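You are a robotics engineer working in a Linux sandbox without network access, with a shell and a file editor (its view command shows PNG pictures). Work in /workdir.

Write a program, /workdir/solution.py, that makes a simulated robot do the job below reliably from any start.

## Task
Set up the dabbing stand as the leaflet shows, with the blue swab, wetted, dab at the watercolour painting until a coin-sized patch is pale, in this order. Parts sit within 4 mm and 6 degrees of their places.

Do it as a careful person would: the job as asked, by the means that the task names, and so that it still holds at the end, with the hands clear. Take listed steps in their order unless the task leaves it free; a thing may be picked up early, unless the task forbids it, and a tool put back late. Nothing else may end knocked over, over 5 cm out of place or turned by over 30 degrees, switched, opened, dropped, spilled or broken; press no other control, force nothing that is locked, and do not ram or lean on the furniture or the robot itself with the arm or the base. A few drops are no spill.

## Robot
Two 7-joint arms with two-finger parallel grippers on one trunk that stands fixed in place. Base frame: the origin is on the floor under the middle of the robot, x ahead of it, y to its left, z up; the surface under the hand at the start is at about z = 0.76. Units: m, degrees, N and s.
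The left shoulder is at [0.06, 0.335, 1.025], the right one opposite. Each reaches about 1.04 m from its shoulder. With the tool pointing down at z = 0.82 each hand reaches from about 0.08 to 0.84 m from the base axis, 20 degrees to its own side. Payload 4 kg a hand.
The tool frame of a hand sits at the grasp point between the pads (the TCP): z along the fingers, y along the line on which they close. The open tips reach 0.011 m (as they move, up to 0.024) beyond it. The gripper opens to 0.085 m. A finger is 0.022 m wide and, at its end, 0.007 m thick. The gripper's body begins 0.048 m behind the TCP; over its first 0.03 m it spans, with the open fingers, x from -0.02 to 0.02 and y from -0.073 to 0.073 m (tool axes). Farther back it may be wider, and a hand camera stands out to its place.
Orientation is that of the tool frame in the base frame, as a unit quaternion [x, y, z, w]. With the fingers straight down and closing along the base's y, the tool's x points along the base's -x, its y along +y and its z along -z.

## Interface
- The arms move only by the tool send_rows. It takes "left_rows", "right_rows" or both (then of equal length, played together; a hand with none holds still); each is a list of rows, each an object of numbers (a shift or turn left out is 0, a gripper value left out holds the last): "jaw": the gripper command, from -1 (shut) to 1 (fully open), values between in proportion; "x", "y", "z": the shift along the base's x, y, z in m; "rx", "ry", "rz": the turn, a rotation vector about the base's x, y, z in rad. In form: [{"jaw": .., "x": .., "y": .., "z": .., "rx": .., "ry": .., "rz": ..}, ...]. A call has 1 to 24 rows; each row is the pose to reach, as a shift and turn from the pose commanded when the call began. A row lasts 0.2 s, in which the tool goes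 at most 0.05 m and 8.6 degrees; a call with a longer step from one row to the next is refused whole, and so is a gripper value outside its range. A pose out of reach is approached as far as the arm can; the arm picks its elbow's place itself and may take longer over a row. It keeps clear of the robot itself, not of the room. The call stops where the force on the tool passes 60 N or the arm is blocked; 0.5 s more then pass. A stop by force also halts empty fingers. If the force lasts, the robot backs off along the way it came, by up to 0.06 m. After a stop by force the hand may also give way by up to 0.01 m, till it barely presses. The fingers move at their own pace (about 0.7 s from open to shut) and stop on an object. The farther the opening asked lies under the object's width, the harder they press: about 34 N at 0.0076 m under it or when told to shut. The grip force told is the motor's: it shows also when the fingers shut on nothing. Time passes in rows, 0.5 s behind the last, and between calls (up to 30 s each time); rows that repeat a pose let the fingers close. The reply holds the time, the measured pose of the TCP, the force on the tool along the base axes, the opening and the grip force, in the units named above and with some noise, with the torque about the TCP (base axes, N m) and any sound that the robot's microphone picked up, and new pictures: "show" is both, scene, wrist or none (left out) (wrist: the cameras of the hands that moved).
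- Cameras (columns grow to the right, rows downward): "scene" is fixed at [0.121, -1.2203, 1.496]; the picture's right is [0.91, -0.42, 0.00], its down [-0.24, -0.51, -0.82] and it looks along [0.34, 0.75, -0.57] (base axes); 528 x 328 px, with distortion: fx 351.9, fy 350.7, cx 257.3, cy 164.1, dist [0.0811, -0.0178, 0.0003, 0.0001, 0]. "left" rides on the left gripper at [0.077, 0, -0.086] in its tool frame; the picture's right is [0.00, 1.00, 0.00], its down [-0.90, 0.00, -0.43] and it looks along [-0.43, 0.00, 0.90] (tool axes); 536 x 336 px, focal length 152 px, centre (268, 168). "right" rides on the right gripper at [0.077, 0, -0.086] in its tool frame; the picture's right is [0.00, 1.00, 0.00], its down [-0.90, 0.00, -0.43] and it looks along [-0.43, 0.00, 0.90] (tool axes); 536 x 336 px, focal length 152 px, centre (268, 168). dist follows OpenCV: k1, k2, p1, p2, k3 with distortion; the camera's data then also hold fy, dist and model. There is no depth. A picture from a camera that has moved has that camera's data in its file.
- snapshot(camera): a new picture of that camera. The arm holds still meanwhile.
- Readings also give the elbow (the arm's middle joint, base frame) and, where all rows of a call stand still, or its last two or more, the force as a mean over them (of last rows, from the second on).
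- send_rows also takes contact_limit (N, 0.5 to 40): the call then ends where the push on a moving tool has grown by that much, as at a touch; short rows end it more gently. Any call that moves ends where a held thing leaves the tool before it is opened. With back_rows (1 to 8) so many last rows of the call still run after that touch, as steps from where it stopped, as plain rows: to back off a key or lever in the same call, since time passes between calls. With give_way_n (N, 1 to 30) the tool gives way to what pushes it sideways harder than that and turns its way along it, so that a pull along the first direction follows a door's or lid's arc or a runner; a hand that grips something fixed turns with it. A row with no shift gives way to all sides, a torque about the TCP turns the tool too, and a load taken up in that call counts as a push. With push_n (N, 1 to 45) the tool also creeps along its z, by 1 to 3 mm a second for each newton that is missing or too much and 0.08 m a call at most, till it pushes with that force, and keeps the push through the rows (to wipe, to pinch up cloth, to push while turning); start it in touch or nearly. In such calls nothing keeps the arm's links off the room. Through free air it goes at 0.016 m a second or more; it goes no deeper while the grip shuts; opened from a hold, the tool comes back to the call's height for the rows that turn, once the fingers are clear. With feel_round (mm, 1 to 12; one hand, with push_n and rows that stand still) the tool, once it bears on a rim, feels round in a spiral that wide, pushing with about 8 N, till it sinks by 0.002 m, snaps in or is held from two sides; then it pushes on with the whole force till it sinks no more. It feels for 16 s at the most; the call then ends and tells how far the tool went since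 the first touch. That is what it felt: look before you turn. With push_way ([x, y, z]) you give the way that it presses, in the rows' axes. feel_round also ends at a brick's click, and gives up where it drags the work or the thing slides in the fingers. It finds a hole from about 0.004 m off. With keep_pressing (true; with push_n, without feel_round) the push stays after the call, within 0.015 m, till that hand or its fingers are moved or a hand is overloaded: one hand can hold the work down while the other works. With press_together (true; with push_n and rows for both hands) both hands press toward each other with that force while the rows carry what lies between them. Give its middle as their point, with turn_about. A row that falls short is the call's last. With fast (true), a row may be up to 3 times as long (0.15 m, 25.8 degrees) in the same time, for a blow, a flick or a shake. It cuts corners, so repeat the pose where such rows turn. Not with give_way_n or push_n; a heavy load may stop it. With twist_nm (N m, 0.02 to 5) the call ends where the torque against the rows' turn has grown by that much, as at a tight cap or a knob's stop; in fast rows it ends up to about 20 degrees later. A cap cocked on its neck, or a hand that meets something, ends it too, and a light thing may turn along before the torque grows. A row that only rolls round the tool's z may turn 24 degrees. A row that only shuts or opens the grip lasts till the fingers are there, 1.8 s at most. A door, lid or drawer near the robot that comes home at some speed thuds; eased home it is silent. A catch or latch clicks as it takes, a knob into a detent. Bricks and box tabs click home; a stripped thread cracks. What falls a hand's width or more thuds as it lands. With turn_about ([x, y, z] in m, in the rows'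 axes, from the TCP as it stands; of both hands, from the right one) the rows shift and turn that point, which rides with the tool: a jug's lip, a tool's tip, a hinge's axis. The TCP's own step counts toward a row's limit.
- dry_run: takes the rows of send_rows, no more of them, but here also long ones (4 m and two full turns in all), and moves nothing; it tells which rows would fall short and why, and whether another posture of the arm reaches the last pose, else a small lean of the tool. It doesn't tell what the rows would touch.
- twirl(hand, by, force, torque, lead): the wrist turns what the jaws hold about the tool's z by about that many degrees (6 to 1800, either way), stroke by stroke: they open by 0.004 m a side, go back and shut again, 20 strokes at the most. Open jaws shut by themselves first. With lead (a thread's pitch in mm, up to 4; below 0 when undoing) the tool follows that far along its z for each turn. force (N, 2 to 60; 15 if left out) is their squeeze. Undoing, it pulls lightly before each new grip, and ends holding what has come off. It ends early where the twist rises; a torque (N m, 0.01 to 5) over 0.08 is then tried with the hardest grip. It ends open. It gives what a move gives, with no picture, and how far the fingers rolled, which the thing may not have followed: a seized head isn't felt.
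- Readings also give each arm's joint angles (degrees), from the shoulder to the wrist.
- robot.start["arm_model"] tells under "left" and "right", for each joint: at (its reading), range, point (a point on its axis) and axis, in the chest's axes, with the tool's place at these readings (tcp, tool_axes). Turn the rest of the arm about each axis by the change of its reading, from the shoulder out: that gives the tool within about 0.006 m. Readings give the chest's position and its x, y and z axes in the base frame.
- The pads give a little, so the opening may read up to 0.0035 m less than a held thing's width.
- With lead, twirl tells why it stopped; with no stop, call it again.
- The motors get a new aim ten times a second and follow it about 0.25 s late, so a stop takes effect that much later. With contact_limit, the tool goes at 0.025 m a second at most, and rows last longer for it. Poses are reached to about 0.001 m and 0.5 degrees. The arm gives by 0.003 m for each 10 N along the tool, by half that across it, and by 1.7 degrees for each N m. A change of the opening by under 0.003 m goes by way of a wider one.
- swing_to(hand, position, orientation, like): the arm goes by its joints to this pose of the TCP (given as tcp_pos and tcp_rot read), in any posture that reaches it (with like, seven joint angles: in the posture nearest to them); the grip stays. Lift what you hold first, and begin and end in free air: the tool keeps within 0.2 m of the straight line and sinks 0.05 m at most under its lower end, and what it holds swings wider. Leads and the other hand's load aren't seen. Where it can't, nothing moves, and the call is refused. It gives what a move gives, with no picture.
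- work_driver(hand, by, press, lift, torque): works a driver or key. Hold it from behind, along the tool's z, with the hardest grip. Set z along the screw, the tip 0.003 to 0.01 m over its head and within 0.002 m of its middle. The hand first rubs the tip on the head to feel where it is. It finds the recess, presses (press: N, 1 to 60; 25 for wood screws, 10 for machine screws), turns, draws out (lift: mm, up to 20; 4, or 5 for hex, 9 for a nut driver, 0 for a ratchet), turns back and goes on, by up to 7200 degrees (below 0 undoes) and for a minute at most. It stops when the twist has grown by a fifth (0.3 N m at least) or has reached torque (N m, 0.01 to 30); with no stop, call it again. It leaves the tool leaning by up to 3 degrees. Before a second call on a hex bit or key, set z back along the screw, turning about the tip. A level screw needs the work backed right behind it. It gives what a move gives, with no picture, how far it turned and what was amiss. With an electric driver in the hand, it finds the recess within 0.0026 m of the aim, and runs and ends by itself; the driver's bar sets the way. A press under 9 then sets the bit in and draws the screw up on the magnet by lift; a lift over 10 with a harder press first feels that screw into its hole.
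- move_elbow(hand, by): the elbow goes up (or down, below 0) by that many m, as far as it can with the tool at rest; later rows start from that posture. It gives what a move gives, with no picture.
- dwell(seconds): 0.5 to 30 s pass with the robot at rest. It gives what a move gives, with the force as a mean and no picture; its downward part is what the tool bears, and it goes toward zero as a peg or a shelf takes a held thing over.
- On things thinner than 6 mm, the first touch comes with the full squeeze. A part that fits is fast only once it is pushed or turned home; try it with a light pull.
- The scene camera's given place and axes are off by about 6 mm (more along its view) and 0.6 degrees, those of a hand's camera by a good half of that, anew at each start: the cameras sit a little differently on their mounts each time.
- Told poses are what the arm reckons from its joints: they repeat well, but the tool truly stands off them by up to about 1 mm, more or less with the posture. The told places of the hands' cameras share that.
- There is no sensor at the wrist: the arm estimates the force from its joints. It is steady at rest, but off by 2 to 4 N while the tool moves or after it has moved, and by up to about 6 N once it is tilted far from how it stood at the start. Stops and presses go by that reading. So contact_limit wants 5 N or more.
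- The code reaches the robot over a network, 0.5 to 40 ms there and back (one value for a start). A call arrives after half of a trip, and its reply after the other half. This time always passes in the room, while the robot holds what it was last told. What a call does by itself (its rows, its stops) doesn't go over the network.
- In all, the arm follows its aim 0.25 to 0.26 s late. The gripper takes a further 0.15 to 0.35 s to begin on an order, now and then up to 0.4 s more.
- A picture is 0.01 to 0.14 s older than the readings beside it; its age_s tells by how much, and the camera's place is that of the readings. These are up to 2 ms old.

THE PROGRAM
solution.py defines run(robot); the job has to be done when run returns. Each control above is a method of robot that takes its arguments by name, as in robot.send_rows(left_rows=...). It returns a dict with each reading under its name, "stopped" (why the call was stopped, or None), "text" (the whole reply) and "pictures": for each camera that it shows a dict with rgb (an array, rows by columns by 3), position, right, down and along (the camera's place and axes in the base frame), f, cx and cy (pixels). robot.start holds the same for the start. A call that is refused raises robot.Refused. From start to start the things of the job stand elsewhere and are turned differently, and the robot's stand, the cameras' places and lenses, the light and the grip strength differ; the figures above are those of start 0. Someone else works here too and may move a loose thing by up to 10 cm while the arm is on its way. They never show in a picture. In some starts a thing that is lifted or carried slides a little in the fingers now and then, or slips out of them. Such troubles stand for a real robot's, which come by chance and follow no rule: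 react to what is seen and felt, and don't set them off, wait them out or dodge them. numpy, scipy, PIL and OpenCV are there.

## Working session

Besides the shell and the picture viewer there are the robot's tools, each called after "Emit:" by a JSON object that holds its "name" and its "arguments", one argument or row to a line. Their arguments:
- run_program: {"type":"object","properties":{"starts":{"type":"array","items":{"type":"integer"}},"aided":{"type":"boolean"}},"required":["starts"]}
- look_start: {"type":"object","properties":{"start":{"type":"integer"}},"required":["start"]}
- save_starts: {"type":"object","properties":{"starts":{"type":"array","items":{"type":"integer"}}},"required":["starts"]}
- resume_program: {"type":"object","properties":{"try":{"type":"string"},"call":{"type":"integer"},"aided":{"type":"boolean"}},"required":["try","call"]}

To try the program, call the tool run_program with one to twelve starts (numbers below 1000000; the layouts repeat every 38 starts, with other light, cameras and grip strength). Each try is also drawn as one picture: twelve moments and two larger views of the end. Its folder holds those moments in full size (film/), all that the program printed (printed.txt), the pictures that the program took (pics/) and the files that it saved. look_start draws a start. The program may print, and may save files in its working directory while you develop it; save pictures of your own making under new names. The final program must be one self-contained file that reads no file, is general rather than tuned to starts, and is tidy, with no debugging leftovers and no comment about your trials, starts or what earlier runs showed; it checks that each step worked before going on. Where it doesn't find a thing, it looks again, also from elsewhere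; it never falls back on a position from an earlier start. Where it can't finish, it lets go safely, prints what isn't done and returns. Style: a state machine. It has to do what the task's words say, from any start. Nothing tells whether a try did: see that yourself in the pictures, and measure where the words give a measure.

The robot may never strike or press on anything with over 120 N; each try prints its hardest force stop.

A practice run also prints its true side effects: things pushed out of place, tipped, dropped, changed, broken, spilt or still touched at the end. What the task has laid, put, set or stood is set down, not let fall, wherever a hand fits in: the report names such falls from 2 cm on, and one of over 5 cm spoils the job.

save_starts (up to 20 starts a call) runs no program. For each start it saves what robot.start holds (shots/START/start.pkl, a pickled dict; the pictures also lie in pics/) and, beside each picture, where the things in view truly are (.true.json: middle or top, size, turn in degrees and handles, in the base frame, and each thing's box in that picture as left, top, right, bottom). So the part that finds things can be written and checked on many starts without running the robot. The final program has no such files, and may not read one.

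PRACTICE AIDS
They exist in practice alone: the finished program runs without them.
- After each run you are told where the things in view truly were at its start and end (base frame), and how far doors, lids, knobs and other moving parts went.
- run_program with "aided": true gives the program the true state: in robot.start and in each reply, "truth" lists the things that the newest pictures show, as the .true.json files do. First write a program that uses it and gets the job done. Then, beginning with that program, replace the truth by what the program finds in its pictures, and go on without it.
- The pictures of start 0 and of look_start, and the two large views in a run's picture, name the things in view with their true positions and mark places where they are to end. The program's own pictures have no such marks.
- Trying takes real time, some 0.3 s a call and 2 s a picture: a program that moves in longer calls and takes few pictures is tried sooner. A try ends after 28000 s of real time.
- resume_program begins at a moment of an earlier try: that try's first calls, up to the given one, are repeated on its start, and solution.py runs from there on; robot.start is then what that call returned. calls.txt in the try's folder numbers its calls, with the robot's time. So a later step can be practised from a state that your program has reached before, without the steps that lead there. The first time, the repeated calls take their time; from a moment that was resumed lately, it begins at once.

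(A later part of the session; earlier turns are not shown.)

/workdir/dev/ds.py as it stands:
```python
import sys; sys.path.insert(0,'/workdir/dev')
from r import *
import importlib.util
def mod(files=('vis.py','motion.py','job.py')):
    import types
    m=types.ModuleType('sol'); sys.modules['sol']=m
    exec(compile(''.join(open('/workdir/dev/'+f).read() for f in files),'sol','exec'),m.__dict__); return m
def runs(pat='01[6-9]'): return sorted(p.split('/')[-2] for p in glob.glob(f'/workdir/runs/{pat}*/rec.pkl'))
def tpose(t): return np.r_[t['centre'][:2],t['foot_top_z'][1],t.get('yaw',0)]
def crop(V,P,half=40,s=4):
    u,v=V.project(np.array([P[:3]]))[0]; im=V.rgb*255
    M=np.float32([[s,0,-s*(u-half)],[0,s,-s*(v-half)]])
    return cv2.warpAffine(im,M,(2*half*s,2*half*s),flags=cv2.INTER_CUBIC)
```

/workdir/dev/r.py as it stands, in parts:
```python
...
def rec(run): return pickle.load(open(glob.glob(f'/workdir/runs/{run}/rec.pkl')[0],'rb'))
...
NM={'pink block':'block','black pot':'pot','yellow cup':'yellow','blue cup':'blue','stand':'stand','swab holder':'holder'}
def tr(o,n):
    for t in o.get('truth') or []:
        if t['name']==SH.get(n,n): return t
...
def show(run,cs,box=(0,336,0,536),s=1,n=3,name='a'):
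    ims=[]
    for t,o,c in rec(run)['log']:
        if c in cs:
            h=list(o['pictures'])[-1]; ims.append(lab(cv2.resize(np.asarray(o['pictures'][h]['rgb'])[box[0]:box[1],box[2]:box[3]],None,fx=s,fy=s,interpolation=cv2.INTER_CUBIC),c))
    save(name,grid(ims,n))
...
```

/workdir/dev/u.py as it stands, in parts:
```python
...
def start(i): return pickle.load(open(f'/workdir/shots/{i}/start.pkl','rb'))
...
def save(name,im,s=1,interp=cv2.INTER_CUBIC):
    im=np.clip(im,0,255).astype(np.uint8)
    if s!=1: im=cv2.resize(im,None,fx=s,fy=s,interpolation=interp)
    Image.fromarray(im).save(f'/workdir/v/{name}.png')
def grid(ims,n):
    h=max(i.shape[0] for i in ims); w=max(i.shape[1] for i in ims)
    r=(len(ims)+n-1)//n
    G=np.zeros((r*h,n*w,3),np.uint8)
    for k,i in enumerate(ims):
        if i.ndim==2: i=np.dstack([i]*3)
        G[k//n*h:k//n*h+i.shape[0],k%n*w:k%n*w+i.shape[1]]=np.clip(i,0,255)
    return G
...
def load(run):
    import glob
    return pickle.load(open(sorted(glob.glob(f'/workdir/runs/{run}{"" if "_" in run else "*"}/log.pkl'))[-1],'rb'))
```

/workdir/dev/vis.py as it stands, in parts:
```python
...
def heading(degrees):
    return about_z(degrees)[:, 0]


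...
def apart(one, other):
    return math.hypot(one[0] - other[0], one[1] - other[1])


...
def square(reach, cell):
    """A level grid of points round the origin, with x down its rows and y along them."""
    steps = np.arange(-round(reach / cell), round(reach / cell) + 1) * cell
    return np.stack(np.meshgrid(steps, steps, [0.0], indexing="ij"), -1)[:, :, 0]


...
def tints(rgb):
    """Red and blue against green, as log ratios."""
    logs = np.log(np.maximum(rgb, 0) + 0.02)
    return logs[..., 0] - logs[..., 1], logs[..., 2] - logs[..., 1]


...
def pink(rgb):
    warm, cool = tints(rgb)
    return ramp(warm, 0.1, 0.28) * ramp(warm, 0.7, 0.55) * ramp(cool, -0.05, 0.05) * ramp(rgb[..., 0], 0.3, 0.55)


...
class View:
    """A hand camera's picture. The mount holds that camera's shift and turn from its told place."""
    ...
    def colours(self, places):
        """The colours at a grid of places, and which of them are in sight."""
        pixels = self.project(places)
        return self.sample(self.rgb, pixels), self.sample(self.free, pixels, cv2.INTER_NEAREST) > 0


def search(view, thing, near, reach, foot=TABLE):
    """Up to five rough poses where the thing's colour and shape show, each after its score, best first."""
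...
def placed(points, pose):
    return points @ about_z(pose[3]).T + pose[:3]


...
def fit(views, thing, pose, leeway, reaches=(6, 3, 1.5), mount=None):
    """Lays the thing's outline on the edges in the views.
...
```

```bash
cd /workdir/dev; python3 r.py 024_start1026 130 138 | cut -c1-250; python3 r.py 024_start1026 152 157 | cut -c1-220;  python3 r.py 024_start1026 177 180 | cut -c1-220; python3 r.py 024_start1026 196 212 | cut -c1-220; python3 r.py 024_start1026 279 292 | cut -c1-220
```

```text
130 245s take_swab/swab_in_holder/look l [0.7388 0.2851 0.8667] y6 t35.0 w0.0405 F [0. 1. 1.]   
      fit swab_in_holder swab holder 2 [0.7804 0.2887 0.784 ] 10.9 m0.87 v1.00 err [ 0.426  -0.3074  0.    ] 89.9
131 247s take_swab/close_on_swab/go l [0.7685 0.287  0.8482] y7 t36.4 w0.0205 F [ 3. -0.  2.] {'contact_limit': 8}  
132 250s take_swab/close_on_swab/go l [0.7675 0.2878 0.8187] y7 t36.4 w0.0205 F [1. 0. 3.] {'contact_limit': 6}  
133 252s take_swab/close_on_swab/grip l [0.7675 0.2878 0.8187] y7 t36.4 w0.0027 F [ 2. -0.  2.] {'contact_limit': 40}  
134 253s take_swab/go l [0.7676 0.2882 0.8483] y7 t36.4 w0.0000 F [0. 0. 0.]   
135 254s decide l [0.7675 0.288  0.8483] y7 t36.4 w0.0000 F [ 1. -0.  1.] {'contact_limit': 40}  
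136 255s use/go_home/withdraw/go l [0.7681 0.288  0.8726] y7 t36.7 w0.0000 F [1. 1. 4.]  4 (left hand): the held thing left the tool; the commanded pose is now the measured one 
137 257s use/go_home/withdraw/go l [0.7658 0.2877 0.9471] y6 t36.4 w0.0000 F [2. 0. 2.]   
138 259s use/go_home/withdraw/go l [0.3988 0.2192 1.098 ] y0 t0.2 w0.0000 F [-2.  2.  0.]   
152 292s decide l [0.7745 0.2889 0.8494] y6 t28.6 w0.0024 F [1. 1. 2.] {'contact_limit': 40}  
153 dry _run_code/wet_swab/carry_swab/can_pass every row is in reach
154 295s wet_swab/carry_swab/go l [ 0.5486 -0.0893  0.8982] y-31 t35.3 w0.0024 F [1. 2. 3.]   
      fit wet_swab blue cup 1 [ 0.5638 -0.0972  0.8121] 3.6 m0.84 v1.00 err [ 4.7514 -3.2353 -3.8745] 56.6
155 296s decide l [ 0.5485 -0.089   0.8978] y-31 t35.2 w0.0024 F [-1.  2.  3.] {'contact_limit': 40}  
156 dry _run_code/return_swab/carry_swab/can_pass every row is in reach
157 299s return_swab/carry_swab/go l [0.7692 0.2881 0.8982] y7 t35.5 w0.0024 F [1. 0. 3.]   
      fit fit_rough swab holder 1 [0.7824 0.2896 0.784 ] 10.9 m1.00 v1.00 err [3.4465 0.5563 0.    ] 89.9
      fit fit_rough swab holder 1 [0.7824 0.2896 0.784 ] 11.0 m1.00 v1.00 err [3.4224 0.5614 0.    ] 90.0
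      fit fit_rough swab holder 1 [0.7825 0.2896 0.784 ] 101.0 m1.00 v1.00 err [3.4554 0.5679 0.    ] -0.0
      fit fit_rough swab holder 1 [0.7824 0.2896 0.784 ] 11.0 m1.00 v1.00 err [3.4208 0.5542 0.    ] 90.0
      fit fit_rough swab holder 1 [0.7824 0.2896 0.784 ] 10.9 m1.00 v1.00 err [3.4275 0.568  0.    ] 89.9
      fit fit_rough swab holder 1 [0.7825 0.2896 0.784 ] 100.9 m1.00 v1.00 err [3.4598 0.5672 0.    ] -0.1
      fit fit_rough swab holder 1 [0.7618 0.2114 0.784 ] 1.5 m0.32 v1.00 err [-17.2381 -77.5629   0.    ] 80.5
      fit fit_rough swab holder 1 [0.7646 0.2163 0.784 ] 36.6 m0.43 v1.00 err [-14.3842 -72.7392   0.    ] -64.4
      fit fit_rough swab holder 1 [0.759  0.2131 0.784 ] 36.2 m0.17 v1.00 err [-19.9727 -75.8536   0.    ] -64.8
      fit fit_rough swab holder 1 [0.8312 0.209  0.784 ] 6.2 m0.38 v1.00 err [ 52.1626 -79.9798   0.    ] 85.2
      fit fit_rough swab holder 1 [0.8341 0.2089 0.784 ] 7.1 m0.20 v1.00 err [ 55.1109 -80.1258   0.    ] 86.1
      fit fit_rough swab holder 1 [0.8379 0.2166 0.784 ] 68.6 m0.20 v1.00 err [ 58.876 -72.364   0.   ] -32.4
177 355s decide l [0.7676 0.289  0.8486] y6 t36.8 w0.0024 F [0. 1. 2.] {'contact_limit': 40}  
178 dry _run_code/wet_swab/carry_swab/can_pass every row is in reach
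179 359s wet_swab/carry_swab/go l [ 0.5486 -0.0892  0.8983] y-31 t35.0 w0.0024 F [1. 2. 3.]   
      fit wet_swab blue cup 1 [ 0.5647 -0.0977  0.811 ] 3.6 m0.88 v1.00 err [ 5.6624 -3.6685 -5.047 ] 56.6
180 360s decide l [ 0.5483 -0.0893  0.8985] y-31 t35.1 w0.0024 F [2. 2. 2.] {'contact_limit': 40}  
196 393s take_swab/swab_in_holder/look l [0.7387 0.285  0.8663] y7 t35.0 w0.0400 F [0. 1. 2.]   
      fit swab_in_holder swab holder 2 [0.7801 0.2899 0.784 ] 10.9 m1.00 v1.00 err [ 0.1307 -0.1321  0.    ] 89.9
197 395s take_swab/close_on_swab/go l [0.7676 0.2886 0.8481] y6 t36.4 w0.0200 F [2. 1. 1.] {'contact_limit': 8}  
198 398s take_swab/close_on_swab/go l [0.7681 0.2884 0.8182] y6 t36.4 w0.0200 F [-0.  1.  2.] {'contact_limit': 6}  
199 400s take_swab/close_on_swab/grip l [0.7681 0.2885 0.8182] y6 t36.4 w0.0024 F [-0.  1.  2.] {'contact_limit': 40}  
200 401s take_swab/go l [0.7681 0.2887 0.8484] y6 t36.4 w0.0024 F [1. 0. 1.]   
201 402s decide l [0.768  0.2885 0.8481] y6 t36.4 w0.0024 F [1. 0. 1.] {'contact_limit': 40}  
202 dry _run_code/wet_swab/carry_swab/can_pass every row is in reach
203 406s wet_swab/carry_swab/go l [ 0.5491 -0.0894  0.8976] y-31 t35.2 w0.0024 F [1. 2. 2.]   
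      fit wet_swab blue cup 1 [ 0.5595 -0.0949  0.8159] 3.6 m0.89 v1.00 err [ 0.5408 -0.9015 -0.1456] 56.6
204 409s wet_swab l [ 0.5489 -0.0891  0.898 ] y-31 t35.1 w0.0024 F [-1.  1.  1.]   
205 dry _run_code/dab/carry_swab/can_pass every row is in reach
206 411s dab/carry_swab/go l [ 0.7844 -0.1147  0.8974] y-22 t35.1 w0.0024 F [-0.  1.  3.]   
207 412s dab/feel_paper/go l [ 0.7847 -0.1143  0.8267] y-22 t35.1 w0.0024 F [1. 2. 2.]   
208 414s dab/feel_paper/go l [ 0.785  -0.1146  0.8247] y-22 t35.1 w0.0024 F [0. 2. 4.] {'contact_limit': 7} 7 (left hand): the force on the tool changed by as much as was asked; the commanded pose now lies on the row's l
209 416s dab/feel_paper/go l [ 0.7843 -0.1152  0.8453] y-22 t35.2 w0.0024 F [-0.  1.  3.]   
210 416s decide l [ 0.7843 -0.1152  0.8447] y-22 t35.1 w0.0024 F [0. 1. 2.] {'contact_limit': 40}  
211 dry _run_code/wet_swab/carry_swab/can_pass every row is in reach
212 420s wet_swab/carry_swab/go l [ 0.3804 -0.0981  0.8975] y-43 t34.8 w0.0024 F [1. 1. 1.]   
      fit wet_swab yellow cup 1 [ 0.39   -0.1065  0.8159] 3.6 m1.00 v1.00 err [ 0.9767 -0.4724 -0.1457] 23.6
279 dry _run_code/wet_swab/carry_swab/can_pass every row is in reach
280 555s wet_swab/carry_swab/go l [ 0.5487 -0.0887  0.8969] y-31 t34.9 w0.0024 F [-1. -0.  2.]   
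      fit wet_swab blue cup 1 [ 0.5669 -0.0992  0.8088] 3.6 m0.86 v1.00 err [ 7.9011 -5.2279 -7.1576] 56.6
281 556s decide l [ 0.5481 -0.0888  0.8969] y-31 t34.8 w0.0024 F [-0. -0.  4.] {'contact_limit': 40}  
282 dry _run_code/return_swab/carry_swab/can_pass every row is in reach
283 560s return_swab/carry_swab/go l [0.7687 0.2884 0.8978] y6 t34.8 w0.0024 F [2. 3. 1.]   
      fit fit_rough swab holder 1 [0.7798 0.2896 0.784 ] 10.9 m1.00 v1.00 err [0.8299 0.6408 0.    ] 89.9
      fit fit_rough swab holder 1 [0.7798 0.2896 0.784 ] 10.9 m1.00 v1.00 err [0.823  0.6293 0.    ] 89.9
      fit fit_rough swab holder 1 [0.7798 0.2896 0.784 ] 100.8 m1.00 v1.00 err [0.8371 0.6304 0.    ] -0.2
      fit fit_rough swab holder 1 [0.7798 0.2896 0.784 ] 10.9 m1.00 v1.00 err [0.8273 0.6283 0.    ] 89.9
      fit fit_rough swab holder 1 [0.7798 0.2896 0.784 ] 10.9 m1.00 v1.00 err [0.845  0.6365 0.    ] 89.9
      fit fit_rough swab holder 1 [0.7776 0.2843 0.784 ] 81.6 m0.27 v1.00 err [-1.4236 -4.6501  0.    ] -19.4
      fit fit_rough swab holder 1 [0.7595 0.2128 0.784 ] 1.5 m0.30 v1.00 err [-19.5097 -76.1779   0.    ] 80.5
      fit fit_rough swab holder 1 [0.7625 0.2168 0.784 ] 29.8 m0.37 v1.00 err [-16.4627 -72.1985   0.    ] -71.2
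      fit fit_rough swab holder 1 [0.7587 0.2161 0.784 ] 37.7 m0.15 v1.00 err [-20.344  -72.8795   0.    ] -63.3
      fit fit_rough swab holder 1 [0.8339 0.2101 0.784 ] 7.8 m0.35 v1.00 err [ 54.9176 -78.9062   0.    ] 86.8
      fit fit_rough swab holder 1 [0.8306 0.2106 0.784 ] 5.6 m0.45 v1.00 err [ 51.6298 -78.4266   0.    ] 84.6
      fit fit_rough swab holder 1 [0.8352 0.2117 0.784 ] 27.8 m0.22 v1.00 err [ 56.2161 -77.3367   0.    ] -73.2
284 562s return_swab/go l [0.769  0.2877 0.849 ] y6 t34.8 w0.0024 F [ 0. -0.  1.]   
285 563s return_swab/go l [0.7687 0.2886 0.8406] y6 t34.8 w0.0024 F [0. 0. 1.] {'contact_limit': 7}  
286 565s return_swab/go l [0.7685 0.2886 0.8348] y6 t34.7 w0.0024 F [-1.  1.  2.] {'contact_limit': 6} 7 (left hand): the force on the tool changed by as much as was asked; the commanded pose now lies on the row's line, 
287 582s return_swab l [0.7694 0.2876 0.8298] y7 t35.7 w0.0024 F [2. 2. 8.] {'push_n': 6, 'feel_round': 4, 'push_way': [0, 0, -1]}  
288 584s return_swab/go l [0.7665 0.2862 0.8545] y6 t35.0 w0.0024 F [1. 0. 0.]   
289 585s decide l [0.7664 0.2861 0.8542] y6 t35.0 w0.0024 F [0. 0. 1.] {'contact_limit': 40}  
290 dry _run_code/return_swab/carry_swab/can_pass every row is in reach
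291 586s return_swab/carry_swab/go l [0.7692 0.2892 0.8964] y6 t34.7 w0.0024 F [2. 0. 2.]   
      fit fit_rough swab holder 1 [0.7759 0.287  0.784 ] 28.2 m0.83 v1.00 err [ 0.8877 -0.0406  0.    ] -89.8
      fit fit_rough swab holder 1 [0.7759 0.287  0.784 ] 28.1 m0.83 v1.00 err [ 0.8678 -0.0149  0.    ] -89.9
      fit fit_rough swab holder 1 [0.7828 0.2869 0.784 ] 62.1 m0.22 v1.00 err [ 7.8375 -0.0774  0.    ] -55.9
      fit fit_rough swab holder 1 [0.7759 0.287  0.784 ] 28.1 m0.83 v1.00 err [ 0.8749 -0.0415  0.    ] -89.9
      fit fit_rough swab holder 1 [0.7759 0.287  0.784 ] 28.1 m0.85 v1.00 err [0.8698 0.0046 0.    ] -89.9
      fit fit_rough swab holder 1 [0.7759 0.2869 0.784 ] 117.9 m0.83 v1.00 err [ 0.8951 -0.0529  0.    ] -0.1
      fit fit_rough swab holder 1 [0.7621 0.2122 0.784 ] 1.5 m0.27 v1.00 err [-12.9354 -74.8312   0.    ] 63.5
      fit fit_rough swab holder 1 [0.764  0.2178 0.784 ] 36.1 m0.43 v1.00 err [-11.0471 -69.2454   0.    ] -81.9
      fit fit_rough swab holder 1 [0.7572 0.2172 0.784 ] 43.8 m0.13 v1.00 err [-17.8408 -69.7616   0.    ] -74.2
      fit fit_rough swab holder 1 [0.8269 0.209  0.784 ] 5.2 m0.50 v1.00 err [ 51.9345 -77.9624   0.    ] 67.2
      fit fit_rough swab holder 1 [0.8296 0.2131 0.784 ] 10.9 m0.25 v1.00 err [ 54.6013 -73.8621   0.    ] 72.9
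      fit fit_rough swab holder 1 [0.8375 0.2099 0.784 ] 52.8 m0.22 v1.00 err [ 62.4845 -77.0971   0.    ] -65.2
292 587s decide l [0.7692 0.289  0.8968] y6 t34.7 w0.0024 F [2. 1. 1.] {'contact_limit': 40}  
```

```bash
cd /workdir/dev; python3 - <<'E'
from r import *
show('024_start1026',[154,179,203,280],box=(100,336,168,368),s=3,n=2)
E
```

```text
(no output)
```

View /workdir/v/a.png

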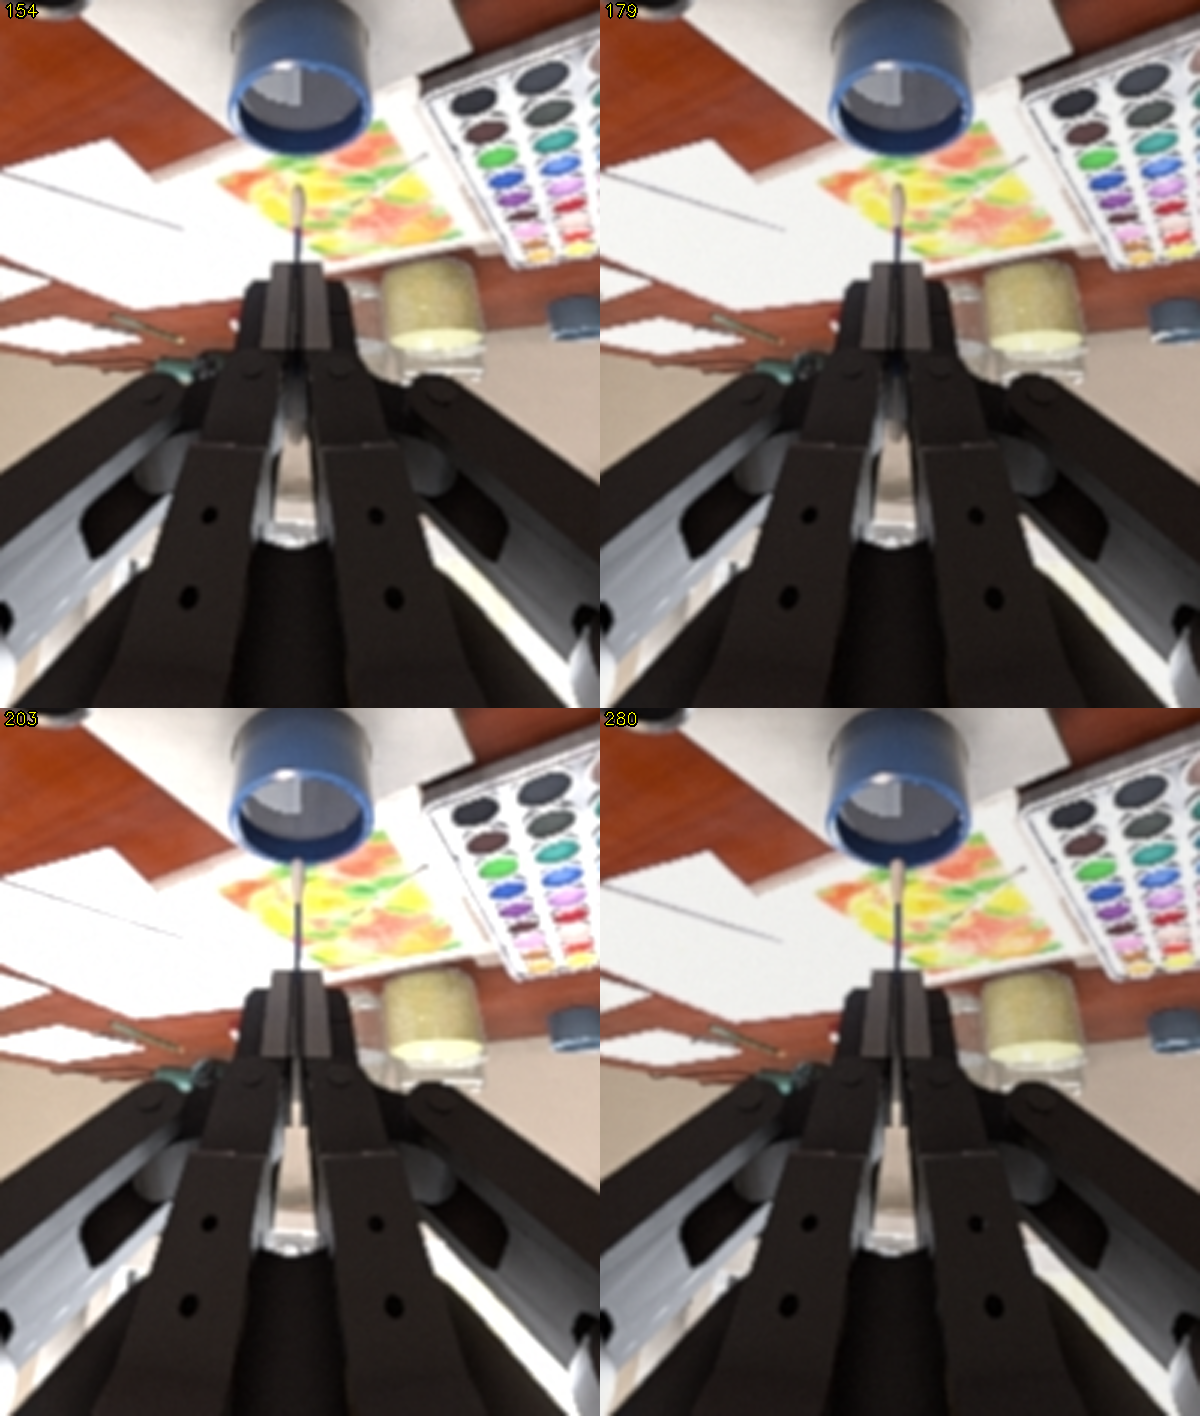

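```bash
cd /workdir/dev; cat > t40.py <<'E'
from ds import *
for run in runs('019')+runs('02[0-4]'):
    R=rec(run); last=None; out=[]
    for t,o,c in R['log']:
        if 'left' not in o['pictures'] or 'left_tcp_pos' not in o: continue
        w=o['left_grip_width']; T=tr(o,'swab')
        if not(0.001<w<0.006) or not T: 
            if w>0.01: last=None
            continue
        M=Rotation.from_quat(o['left_tcp_rot']).as_matrix(); yaw=np.arctan2(-M[0,1],M[1,1]); h=np.array([np.cos(yaw),np.sin(yaw),0])
        tilt=np.degrees(np.arctan2(M[:,2]@h,-M[2,2]))
        if abs(tilt-35)>1.5: continue
        rel=np.array(T['centre'])-o['left_tcp_pos']; v=np.array([rel@h*1000,rel[2]*1000,T['tilt']])
        if last is None or abs(v-last).max()>1.6: out.append(f"{c}:{'*' if last is None else ''}({v[0]:.1f},{v[1]:.1f},t{v[2]:.0f})"); last=v
    print(run,' '.join(out))
E
python3 t40.py
```

```text
019_start10 137:*(10.5,-16.8,t1)
019_start11 
019_start12 124:*(9.9,-15.5,t1)
019_start13 136:*(13.0,-15.2,t1)
019_start15 145:*(10.4,-14.6,t1)
019_start16 122:*(10.8,-16.6,t1)
019_start3 
019_start7 130:*(11.8,-15.6,t0)
020_start12 32:*(11.2,-15.5,t2) 51:*(10.3,-14.2,t1)
020_start13 32:*(12.3,-15.1,t0) 51:*(12.1,-14.5,t1)
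020_start16 32:*(11.2,-15.6,t1)
020_start4 32:*(12.1,-15.5,t1) 51:*(12.6,-15.8,t1)
020_start6 32:*(12.0,-15.8,t1) 51:*(11.7,-15.7,t1)
020_start7 32:*(11.3,-15.6,t1) 51:*(11.6,-16.3,t2)
021_start12 
021_start13 
021_start4 
021_start7 
022_start12 
022_start13 
022_start4 
022_start7 
023_start10 124:*(11.2,-16.3,t1)
023_start13 
023_start15 131:*(12.6,-17.0,t0)
023_start16 128:*(10.3,-15.7,t1)
023_start21 143:*(10.6,-15.5,t1)
023_start3 141:*(11.4,-15.8,t1)
024_start1026 154:*(11.0,-15.2,t0) 179:*(11.0,-16.3,t2) 203:*(13.6,-27.6,t7) 291:(13.9,-27.4,t9) 300:(13.4,-27.7,t11) 309:(11.6,-26.4,t20) 320:(8.6,-24.7,t34)
024_start1027 223:*(10.4,-15.5,t180) 294:(8.6,-15.9,t180)
024_start1031 226:*(10.4,-15.8,t1)
024_start1034 148:*(11.5,-15.5,t1)
024_start1035 124:*(10.4,-15.7,t1)
024_start1040 124:*(11.9,-15.7,t1)
024_start1043 126:*(11.9,-16.5,t1)
024_start1044 134:*(11.7,-14.9,t1)
024_start1045 124:*(10.6,-15.1,t1)
024_start1046 134:*(11.3,-15.1,t2)
024_start1048 127:*(10.6,-16.1,t2)
024_start1049 126:*(12.3,-16.6,t1)
```

```bash
cd /workdir/dev; cat > t41.py <<'E'
from ds import *
from multiprocessing import Pool
def work(run):
    S=mod(); R=rec(run); out=[]; pics={c:o for t,o,c in R['log']}
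    for k,(c,fn,name,nv,pose,m,v) in enumerate(R['fits']):
        if fn!='wet_swab': continue
        part=[p for p in S.SEATS if p.name==name][0]
        V=S.View(pics[c],'left',R['mount']['left']); T=tr(pics[c],NM[name])
        if not T: continue
        seat=tpose(T); row=[name[0]=='b',m,S.apart(pose,seat)*1000]
        r=S.fit([V],part,seat,(0.01,0,0),(4,2,1.5)); row+=[r.match,S.apart(r.pose,seat)*1000]
        rng=np.random.default_rng(c)
        for d in (0.008,0.015,0.03):
            s2=seat+np.r_[d*S.heading(rng.uniform(0,360)),0]
            r=S.fit([V],part,s2,(0.01,0,0),(4,2,1.5)); row+=[r.match,S.apart(r.pose,s2)*1000]
        out.append(row)
    return run,np.array(out)
if __name__=='__main__':
    with Pool(2) as p: res=p.map(work,runs('02[34]'))
    A=np.vstack([a for _,a in res if len(a)]); np.save('/tmp/t41.npy',A)
    for b in (0,1):
        B=A[A[:,0]==b]; print('blue' if b else 'yellow',len(B))
        for q in (0,5,50,95,100): print(q,np.percentile(B,q,axis=0).round(2))
E
timeout 550 python3 t41.py
```

```text
yellow 99
0 [0.   0.93 0.05 0.93 0.02 0.14 0.9  0.02 0.62 0.04 0.11]
5 [0.   0.95 0.2  0.95 0.25 0.21 1.97 0.11 1.03 0.09 1.09]
50 [0.   0.98 0.93 1.   0.9  0.98 7.58 0.23 3.34 0.2  3.86]
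95 [ 0.    1.    1.99  1.    1.91  1.    8.69  0.41  6.21  0.4  10.07]
100 [ 0.    1.    2.74  1.    2.68  1.    9.14  0.98 15.31  0.55 18.73]
blue 118
0 [1.   0.62 0.08 0.66 0.07 0.16 1.43 0.07 0.63 0.02 0.18]
5 [1.   0.7  0.24 0.71 0.24 0.23 2.59 0.11 1.34 0.07 1.06]
50 [1.   0.89 1.   0.89 0.89 0.86 7.24 0.21 3.53 0.18 4.13]
95 [1.   0.98 2.33 1.   2.19 1.   8.52 0.47 9.22 0.4  7.52]
100 [ 1.    1.    9.47  1.    3.19  1.    9.    1.   15.42  0.62  9.57]
```

```bash
cd /workdir/dev; cat >> r.py <<'E'
def states(run):
    prev=None
    for i,c in enumerate(rec(run)['calls']):
        t=[x for x in c[1].split('/') if x[0]!='_']; s=t[0] if t else ''
        if s!=prev and s not in('use','decide'): print(i,s,end=' | '); prev=s
    print()
E
sed -i 's/^if __name__==.__main__.:$/def _main():/' r.py; cat >> r.py <<'E'
if __name__=='__main__': _main()
E
python3 - <<'E'
from r import *
states('024_start1031'); states('024_start1027')
R=rec('024_start1031')
for t,o,c in R['log']:
    T=tr(o,'block')
    if c<135: print(c,t[-30:],list(o['pictures']),T and (T['centre'],T['yaw'],T['foot_top_z']))
E
```

```text
0  | 1 get_ready | 11 calibrate | 27 look_for | 31 pick_part | 33 look_for | 35 pick_part | 37 look_for | 39 pick_part | 41 look_for | 43 pick_part | 53 look_for | 55 pick_part | 57 look_for | 59 pick_part | 61 look_for | 63 pick_part | 65 look_for | 67 pick_part | 69 look_for | 71 pick_part | 73 look_for | 75 pick_part | 77 look_for | 79 pick_part | 81 look_for | 83 pick_part | 85 look_for | 87 pick_part | 97 look_for | 99 pick_part | 101 look_for | 103 pick_part | 105 look_for | 107 pick_part | 109 look_for | 111 pick_part | 113 look_for | 115 pick_part | 117 look_for | 119 pick_part | 121 look_for | 123 pick_part | 125 look_for | 127 pick_part | 129 look_for | 131 pick_part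 | 141 seat_part | 151 pick_part | 158 seat_part | 168 pick_part | 175 seat_part | 185 pick_part | 192 seat_part | 202 check_stand | 204 look_for | 206 choose_patch | 210 look_for | 214 swab_in_holder | 215 take_swab | 225 wet_swab | 228 dab | 245 wet_swab | 251 dab | 270 wet_swab | 276 dab | 295 wet_swab | 301 dab | 318 wet_swab | 324 dab | 338 wet_swab | 344 dab | 363 wet_swab | 369 dab | 386 return_swab | 396 check_stand | 398 check_patch | 402 finish | 
0  | 1 get_ready | 11 calibrate | 27 pick_part | 38 seat_part | 48 pick_part | 55 seat_part | 65 pick_part | 72 seat_part | 79 pick_part | 90 seat_part | 100 check_stand | 102 look_for | 104 choose_patch | 108 look_for | 112 swab_in_holder | 113 take_swab | 123 wet_swab | 128 recover_swab | 191 stand_swab | 202 recover_swab | 222 wet_swab | 225 dab | 244 wet_swab | 250 dab | 267 wet_swab | 273 dab | 290 wet_swab | 296 dab | 313 wet_swab | 319 dab | 336 wet_swab | 342 dab | 359 wet_swab | 365 dab | 380 return_swab | 390 check_stand | 392 check_patch | 396 finish | 
0 _run_module_as_main/_run_code ['scene', 'right', 'left'] ([0.34, -0.279, 0.78], -121.0, [0.766, 0.794])
5 _main/_run_code/get_ready/look ['left'] ([0.34, -0.279, 0.78], -121.0, [0.766, 0.794])
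9 _main/_run_code/get_ready/look ['right'] ([0.34, -0.279, 0.78], -121.0, [0.766, 0.794])
12 _main/_run_code/calibrate/look ['right'] ([0.34, -0.279, 0.78], -121.0, [0.766, 0.794])
13 _main/_run_code/calibrate/look ['right'] ([0.34, -0.279, 0.78], -121.0, [0.766, 0.794])
14 _main/_run_code/calibrate/look ['right'] ([0.34, -0.279, 0.78], -121.0, [0.766, 0.794])
15 _main/_run_code/calibrate/look ['right'] ([0.34, -0.279, 0.78], -121.0, [0.766, 0.794])
16 _main/_run_code/calibrate/look ['right'] ([0.34, -0.279, 0.78], -121.0, [0.766, 0.794])
22 _main/_run_code/calibrate/look ['left'] ([0.34, -0.279, 0.78], -121.0, [0.766, 0.794])
23 _main/_run_code/calibrate/look ['left'] ([0.34, -0.279, 0.78], -121.0, [0.766, 0.794])
24 _main/_run_code/calibrate/look ['left'] ([0.34, -0.279, 0.78], -121.0, [0.766, 0.794])
25 _main/_run_code/calibrate/look ['left'] ([0.34, -0.279, 0.78], -121.0, [0.766, 0.794])
26 _main/_run_code/calibrate/look ['left'] ([0.34, -0.279, 0.78], -121.0, [0.766, 0.794])
32 n_code/pick_part/look_for/look ['right'] ([0.34, -0.279, 0.78], -121.0, [0.766, 0.794])
36 n_code/pick_part/look_for/look ['left'] ([0.34, -0.279, 0.78], -121.0, [0.766, 0.794])
40 n_code/pick_part/look_for/look ['right'] ([0.34, -0.279, 0.78], -121.0, [0.766, 0.794])
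44 n_code/pick_part/look_for/look ['left'] ([0.34, -0.279, 0.78], -121.0, [0.766, 0.794])
48 _main/_run_code/pick_part/look ['right'] ([0.34, -0.279, 0.78], -121.0, [0.766, 0.794])
52 n_code/pick_part/look_for/look ['right'] ([0.34, -0.279, 0.78], -121.0, [0.766, 0.794])
56 n_code/pick_part/look_for/look ['left'] ([0.34, -0.279, 0.78], -121.0, [0.766, 0.794])
60 n_code/pick_part/look_for/look ['right'] ([0.34, -0.279, 0.78], -121.0, [0.766, 0.794])
64 n_code/pick_part/look_for/look ['left'] ([0.34, -0.279, 0.78], -121.0, [0.766, 0.794])
68 n_code/pick_part/look_for/look ['right'] ([0.34, -0.279, 0.78], -121.0, [0.766, 0.794])
72 n_code/pick_part/look_for/look ['left'] ([0.34, -0.279, 0.78], -121.0, [0.766, 0.794])
76 n_code/pick_part/look_for/look ['right'] ([0.34, -0.279, 0.78], -121.0, [0.766, 0.794])
80 n_code/pick_part/look_for/look ['left'] ([0.34, -0.279, 0.78], -121.0, [0.766, 0.794])
84 n_code/pick_part/look_for/look ['right'] ([0.34, -0.279, 0.78], -121.0, [0.766, 0.794])
88 n_code/pick_part/look_for/look ['left'] ([0.34, -0.279, 0.78], -121.0, [0.766, 0.794])
92 _main/_run_code/pick_part/look ['right'] ([0.34, -0.279, 0.78], -121.0, [0.766, 0.794])
96 n_code/pick_part/look_for/look ['right'] ([0.34, -0.279, 0.78], -121.0, [0.766, 0.794])
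100 n_code/pick_part/look_for/look ['left'] ([0.34, -0.279, 0.78], -121.0, [0.766, 0.794])
104 n_code/pick_part/look_for/look ['right'] ([0.34, -0.279, 0.78], -121.0, [0.766, 0.794])
108 n_code/pick_part/look_for/look ['left'] ([0.34, -0.279, 0.78], -121.0, [0.766, 0.794])
112 n_code/pick_part/look_for/look ['right'] ([0.34, -0.279, 0.78], -121.0, [0.766, 0.794])
116 n_code/pick_part/look_for/look ['left'] ([0.34, -0.279, 0.78], -121.0, [0.766, 0.794])
120 n_code/pick_part/look_for/look ['right'] ([0.34, -0.279, 0.78], -121.0, [0.766, 0.794])
124 n_code/pick_part/look_for/look ['left'] ([0.34, -0.279, 0.78], -121.0, [0.766, 0.794])
128 n_code/pick_part/look_for/look ['right'] ([0.34, -0.279, 0.78], -121.0, [0.766, 0.794])
132 n_code/pick_part/look_for/look ['left'] ([0.34, -0.279, 0.78], -121.0, [0.766, 0.794])
```

```bash
cd /workdir/dev; cat > t42.py <<'E'
from ds import *
S=mod(); run='024_start1031'; R=rec(run); ims=[]
for t,o,c in R['log']:
    if c in (5,9,32,40,52,132,136,138):
        h=list(o['pictures'])[-1]; V=S.View(o,h,R['mount'][h]); T=tr(o,'block'); P=tpose(T)
        rgb,seen=V.colours(S.placed(S.square(0.012,0.002),P))
        w,cl=S.tints(rgb)
        f=S.search(V,S.BLOCK,V.place+0.1*S.heading(0),0.45)
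        print(c,h,rgb.mean((0,1)).round(2),'warm %.2f cool %.2f pink %.2f'%(w.mean(),cl.mean(),S.pink(rgb).mean()),[(round(s,2),p[:2].round(3)) for s,p in f])
        ims.append(lab(np.hstack([np.asarray(o['pictures'][h]['rgb'])]).copy(),c))
save('a',grid(ims[:6],2))
E
python3 t42.py
```

```text
5 left [0.98 0.77 0.83] warm 0.24 cool 0.07 pink 0.78 []
9 right [1.   0.67 0.66] warm 0.39 cool -0.00 pink 0.45 []
32 right [1.   0.69 0.68] warm 0.37 cool -0.01 pink 0.43 []
40 right [1.04 0.7  0.7 ] warm 0.38 cool -0.01 pink 0.41 []
52 right [1.02 0.71 0.7 ] warm 0.35 cool -0.01 pink 0.40 []
132 left [0.25 0.18 0.2 ] warm 0.10 cool 0.03 pink 0.27 [(0.93, array([ 0.349, -0.269]))]
```

View /workdir/v/a.png

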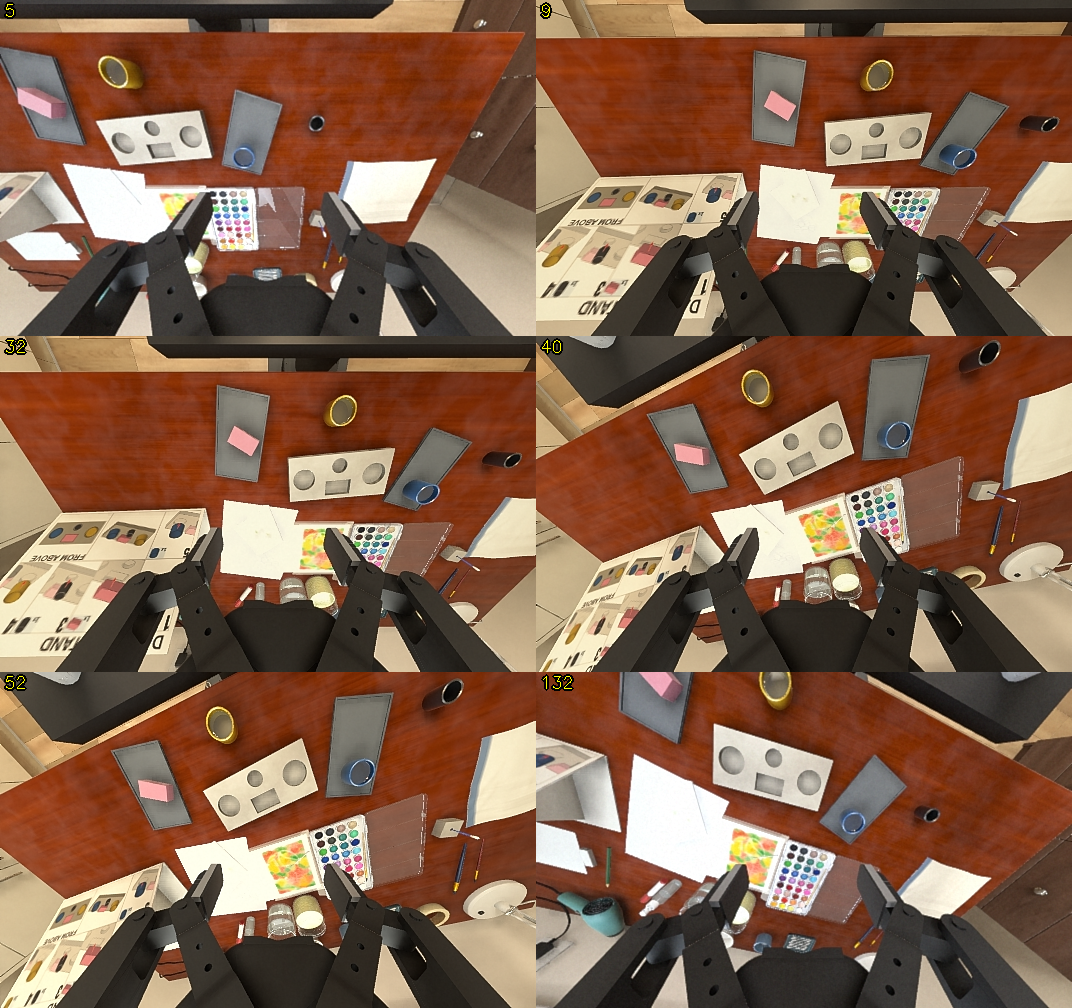

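```bash
cd /workdir/dev; ls /workdir/shots | head -50 | tr '\n' ' '; ls /workdir/shots/5 /workdir/shots/5/pics; cat > t43.py <<'E'
from ds import *
import json,os
S=mod()
def items():
    for d in sorted(glob.glob('/workdir/shots/*/start.pkl')):
        o=pickle.load(open(d,'rb')); b=os.path.dirname(d)
        for h in('left','right'):
            f=glob.glob(f'{b}/pics/*{h}.true.json')
            if not f: continue
            T=json.load(open(f[0])); T=T if isinstance(T,list) else T.get('things') or list(T.values())[0]
            yield 's'+b.split('/')[-1],h,dict(o,truth=T),np.zeros(6)
    for run in runs('02[34]')+runs('019'):
        R=rec(run)
        for t,o,c in R['log']:
            if 'get_ready' in t: 
                h=list(o['pictures'])[-1]; yield run,h,o,R['mount'][h]
def patch(V,P,r=0.008):
    rgb,seen=V.colours(S.placed(S.square(r,0.002),P))
    return rgb.mean((0,1)) if seen.all() else np.full(3,np.nan)
def grey(V):
    rgb=V.rgb[V.free>0]; w,c=S.tints(rgb)
    m=(rgb.max(-1)>0.25)&(rgb.max(-1)<0.95)&(abs(w)<0.25)&(abs(c)<0.3)
    return np.median(w[m]),np.median(c[m])
if __name__=='__main__':
    rows=[];names=[]
    for name,h,o,m in items():
        V=S.View(o,h,m); B=tr(o,'block'); St=tr(o,'stand')
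        if not B or not St: continue
        b=patch(V,tpose(B),0.006); ps=tpose(St); ps[:3]=S.placed(np.array([0.04,0.03,0]),ps); s=patch(V,ps,0.004)
        g=V.rgb[305:335,235:300].mean((0,1)); 
        rows.append([*S.tints(b),*S.tints(s),np.log(g[0]/g[1]),np.log(g[2]/g[1]),*grey(V),b[0],g[1]]); names.append(name+h[0])
    A=np.array(rows); ok=~np.isnan(A).any(1); A=A[ok]; names=np.array(names)[ok]
    print(len(A)); print('block w c, stand w c, grip w c, grey w c, blockR, gripG')
    for q in (0,2,10,50,90,98,100): print(q,np.percentile(A,q,axis=0).round(2))
    for k,n in((2,'stand'),(4,'grip'),(6,'grey')):
        D=A[:,:2]-A[:,k:k+2]; print(n,'std',A[:,:2].std(0).round(3),'->',D.std(0).round(3),'range',np.percentile(D,[0,2,50,98,100],axis=0).T.round(2))
    for i in np.argsort(A[:,1])[:8]: print(names[i],A[i].round(2))
E
timeout 550 python3 t43.py
```

```text
0 1 10 11 114 12 13 14 15 152 16 17 18 19 190 2 20 21 22 228 23 24 25 26 27 28 29 3 30 31 32 33 34 35 36 37 38 4 5 6 7 76 8 9 /workdir/shots/5:
pics
start.pkl

/workdir/shots/5/pics:
000_left.json
000_left.png
000_left.true.json
000_right.json
000_right.png
000_right.true.json
000_scene.json
000_scene.png
000_scene.true.json
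116
block w c, stand w c, grip w c, grey w c, blockR, gripG
0 [ 0.11 -0.   -0.01 -0.16  0.   -0.2   0.01 -0.19  0.87  0.12]
2 [ 0.16  0.06 -0.   -0.08  0.02 -0.11  0.03 -0.15  0.92  0.12]
10 [ 0.25  0.07  0.01 -0.07  0.04 -0.09  0.06 -0.13  0.96  0.14]
50 [ 0.37  0.11  0.06 -0.04  0.11 -0.04  0.11 -0.09  1.    0.15]
90 [ 0.45  0.15  0.09 -0.    0.15  0.01  0.14 -0.04  1.06  0.17]
98 [ 0.46  0.17  0.12  0.02  0.18  0.04  0.16 -0.02  1.1   0.2 ]
100 [ 0.46  0.18  0.15  0.02  0.21  0.05  0.16 -0.01  1.13  0.22]
stand std [0.077 0.029] -> [0.068 0.017] range [[0.09 0.14 0.32 0.39 0.39]
 [0.1  0.11 0.15 0.18 0.18]]
grip std [0.077 0.029] -> [0.075 0.016] range [[0.02 0.09 0.27 0.35 0.37]
 [0.09 0.12 0.15 0.18 0.19]]
grey std [0.077 0.029] -> [0.085 0.03 ] range [[-0.    0.04  0.27  0.38  0.38]
 [ 0.14  0.15  0.2   0.26  0.28]]
024_start1031r [ 0.39 -0.    0.07 -0.16  0.11 -0.2   0.1  -0.19  1.    0.15]
s31l [ 0.32  0.05  0.15 -0.11  0.19 -0.1   0.16 -0.11  1.    0.17]
024_start1049l [ 0.46  0.06  0.12 -0.08  0.21 -0.12  0.15 -0.09  0.99  0.15]
s13l [ 0.26  0.06  0.06 -0.05  0.14 -0.11  0.15 -0.13  1.05  0.17]
s9l [ 0.31  0.06  0.08 -0.05  0.14 -0.07  0.16 -0.13  0.99  0.14]
s11r [ 0.46  0.07  0.08 -0.07  0.13 -0.08  0.1  -0.08  0.95  0.17]
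019_start11r [ 0.46  0.07  0.09 -0.08  0.14 -0.1   0.13 -0.14  0.96  0.16]
023_start13l [ 0.28  0.07  0.06 -0.05  0.15 -0.11  0.15 -0.14  1.08  0.16]
```

```bash
cd /workdir/dev; cat > t44.py <<'E'
from ds import *
for run in runs('024')[:6]+runs('023')[:3]:
    R=rec(run)
    for h in('left','right'):
        G=[]
        for t,o,c in R['log']:
            if h in o['pictures']:
                g=np.asarray(o['pictures'][h]['rgb'],float)[305:335,235:300].mean((0,1)); G.append([np.log(g[0]/g[1]),np.log(g[2]/g[1]),g[1]])
        G=np.array(G); print(run,h[0],len(G),'first',G[0].round(2),'p0/50/100 w',np.percentile(G[:,0],[0,50,100]).round(2),'c',np.percentile(G[:,1],[0,50,100]).round(2),'g',np.percentile(G[:,2],[0,50,100]).round(0))
E
python3 t44.py; python3 - <<'E'
from r import *
show('024_start1031',[9,228,226,141,140,216],box=(236,336,168,368),s=2,n=3)
E
```

```text
024_start1026 l 43 first [ 0.09 -0.07 38.14] p0/50/100 w [0.04 0.24 0.54] c [-0.26 -0.12  0.02] g [10. 17. 61.]
024_start1026 r 45 first [ 0.1  -0.02 46.52] p0/50/100 w [0.03 0.11 0.25] c [-0.13 -0.    0.07] g [22. 44. 58.]
024_start1027 l 56 first [ 0.12 -0.06 33.84] p0/50/100 w [-0.02  0.3   0.53] c [-0.23 -0.1   0.07] g [ 12.  24. 101.]
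024_start1027 r 32 first [ 0.05  0.01 28.47] p0/50/100 w [0.02 0.09 0.18] c [-0.08 -0.01  0.07] g [18. 25. 41.]
024_start1031 l 67 first [ 0.06 -0.06 43.07] p0/50/100 w [0.01 0.09 0.49] c [-0.24 -0.07  0.02] g [15. 41. 64.]
024_start1031 r 25 first [ 0.1  -0.19 38.37] p0/50/100 w [0.1  0.12 0.18] c [-0.25 -0.21 -0.15] g [27. 34. 40.]
024_start1034 l 43 first [ 0.11 -0.02 34.56] p0/50/100 w [0.03 0.16 0.53] c [-0.11 -0.02  0.1 ] g [ 9. 23. 60.]
024_start1034 r 31 first [ 0.11 -0.02 31.36] p0/50/100 w [0.05 0.17 0.3 ] c [-0.11 -0.03  0.07] g [13. 27. 42.]
024_start1035 l 33 first [ 0.13 -0.08 52.64] p0/50/100 w [0.07 0.22 0.54] c [-0.26 -0.13  0.03] g [16. 25. 70.]
024_start1035 r 33 first [ 0.15 -0.07 33.18] p0/50/100 w [0.09 0.18 0.27] c [-0.13 -0.08  0.02] g [21. 30. 40.]
024_start1040 l 34 first [ 0.12 -0.05 38.22] p0/50/100 w [0.06 0.16 0.55] c [-0.24 -0.08  0.02] g [15. 27. 57.]
024_start1040 r 32 first [ 0.06 -0.01 35.32] p0/50/100 w [0.06 0.11 0.25] c [-0.13 -0.05  0.04] g [14. 26. 40.]
023_start10 l 66 first [ 0.09 -0.04 50.77] p0/50/100 w [-0.02  0.31  0.48] c [-0.19 -0.08  0.08] g [ 12.  27. 131.]
023_start10 r 47 first [ 0.17 -0.04 33.89] p0/50/100 w [0.16 0.23 0.38] c [-0.15 -0.07  0.01] g [15. 25. 37.]
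023_start13 l 33 first [ 0.14 -0.11 40.42] p0/50/100 w [0.06 0.19 0.27] c [-0.18 -0.12  0.01] g [15. 29. 55.]
023_start13 r 80 first [ 0.12 -0.09 32.11] p0/50/100 w [0.06 0.19 0.25] c [-0.15 -0.12  0.01] g [17. 26. 34.]
023_start15 l 34 first [ 0.14 -0.06 45.81] p0/50/100 w [0.07 0.2  0.56] c [-0.21 -0.08  0.03] g [14. 23. 62.]
023_start15 r 34 first [ 0.13 -0.07 33.71] p0/50/100 w [0.13 0.18 0.31] c [-0.17 -0.1  -0.03] g [15. 26. 35.]
```

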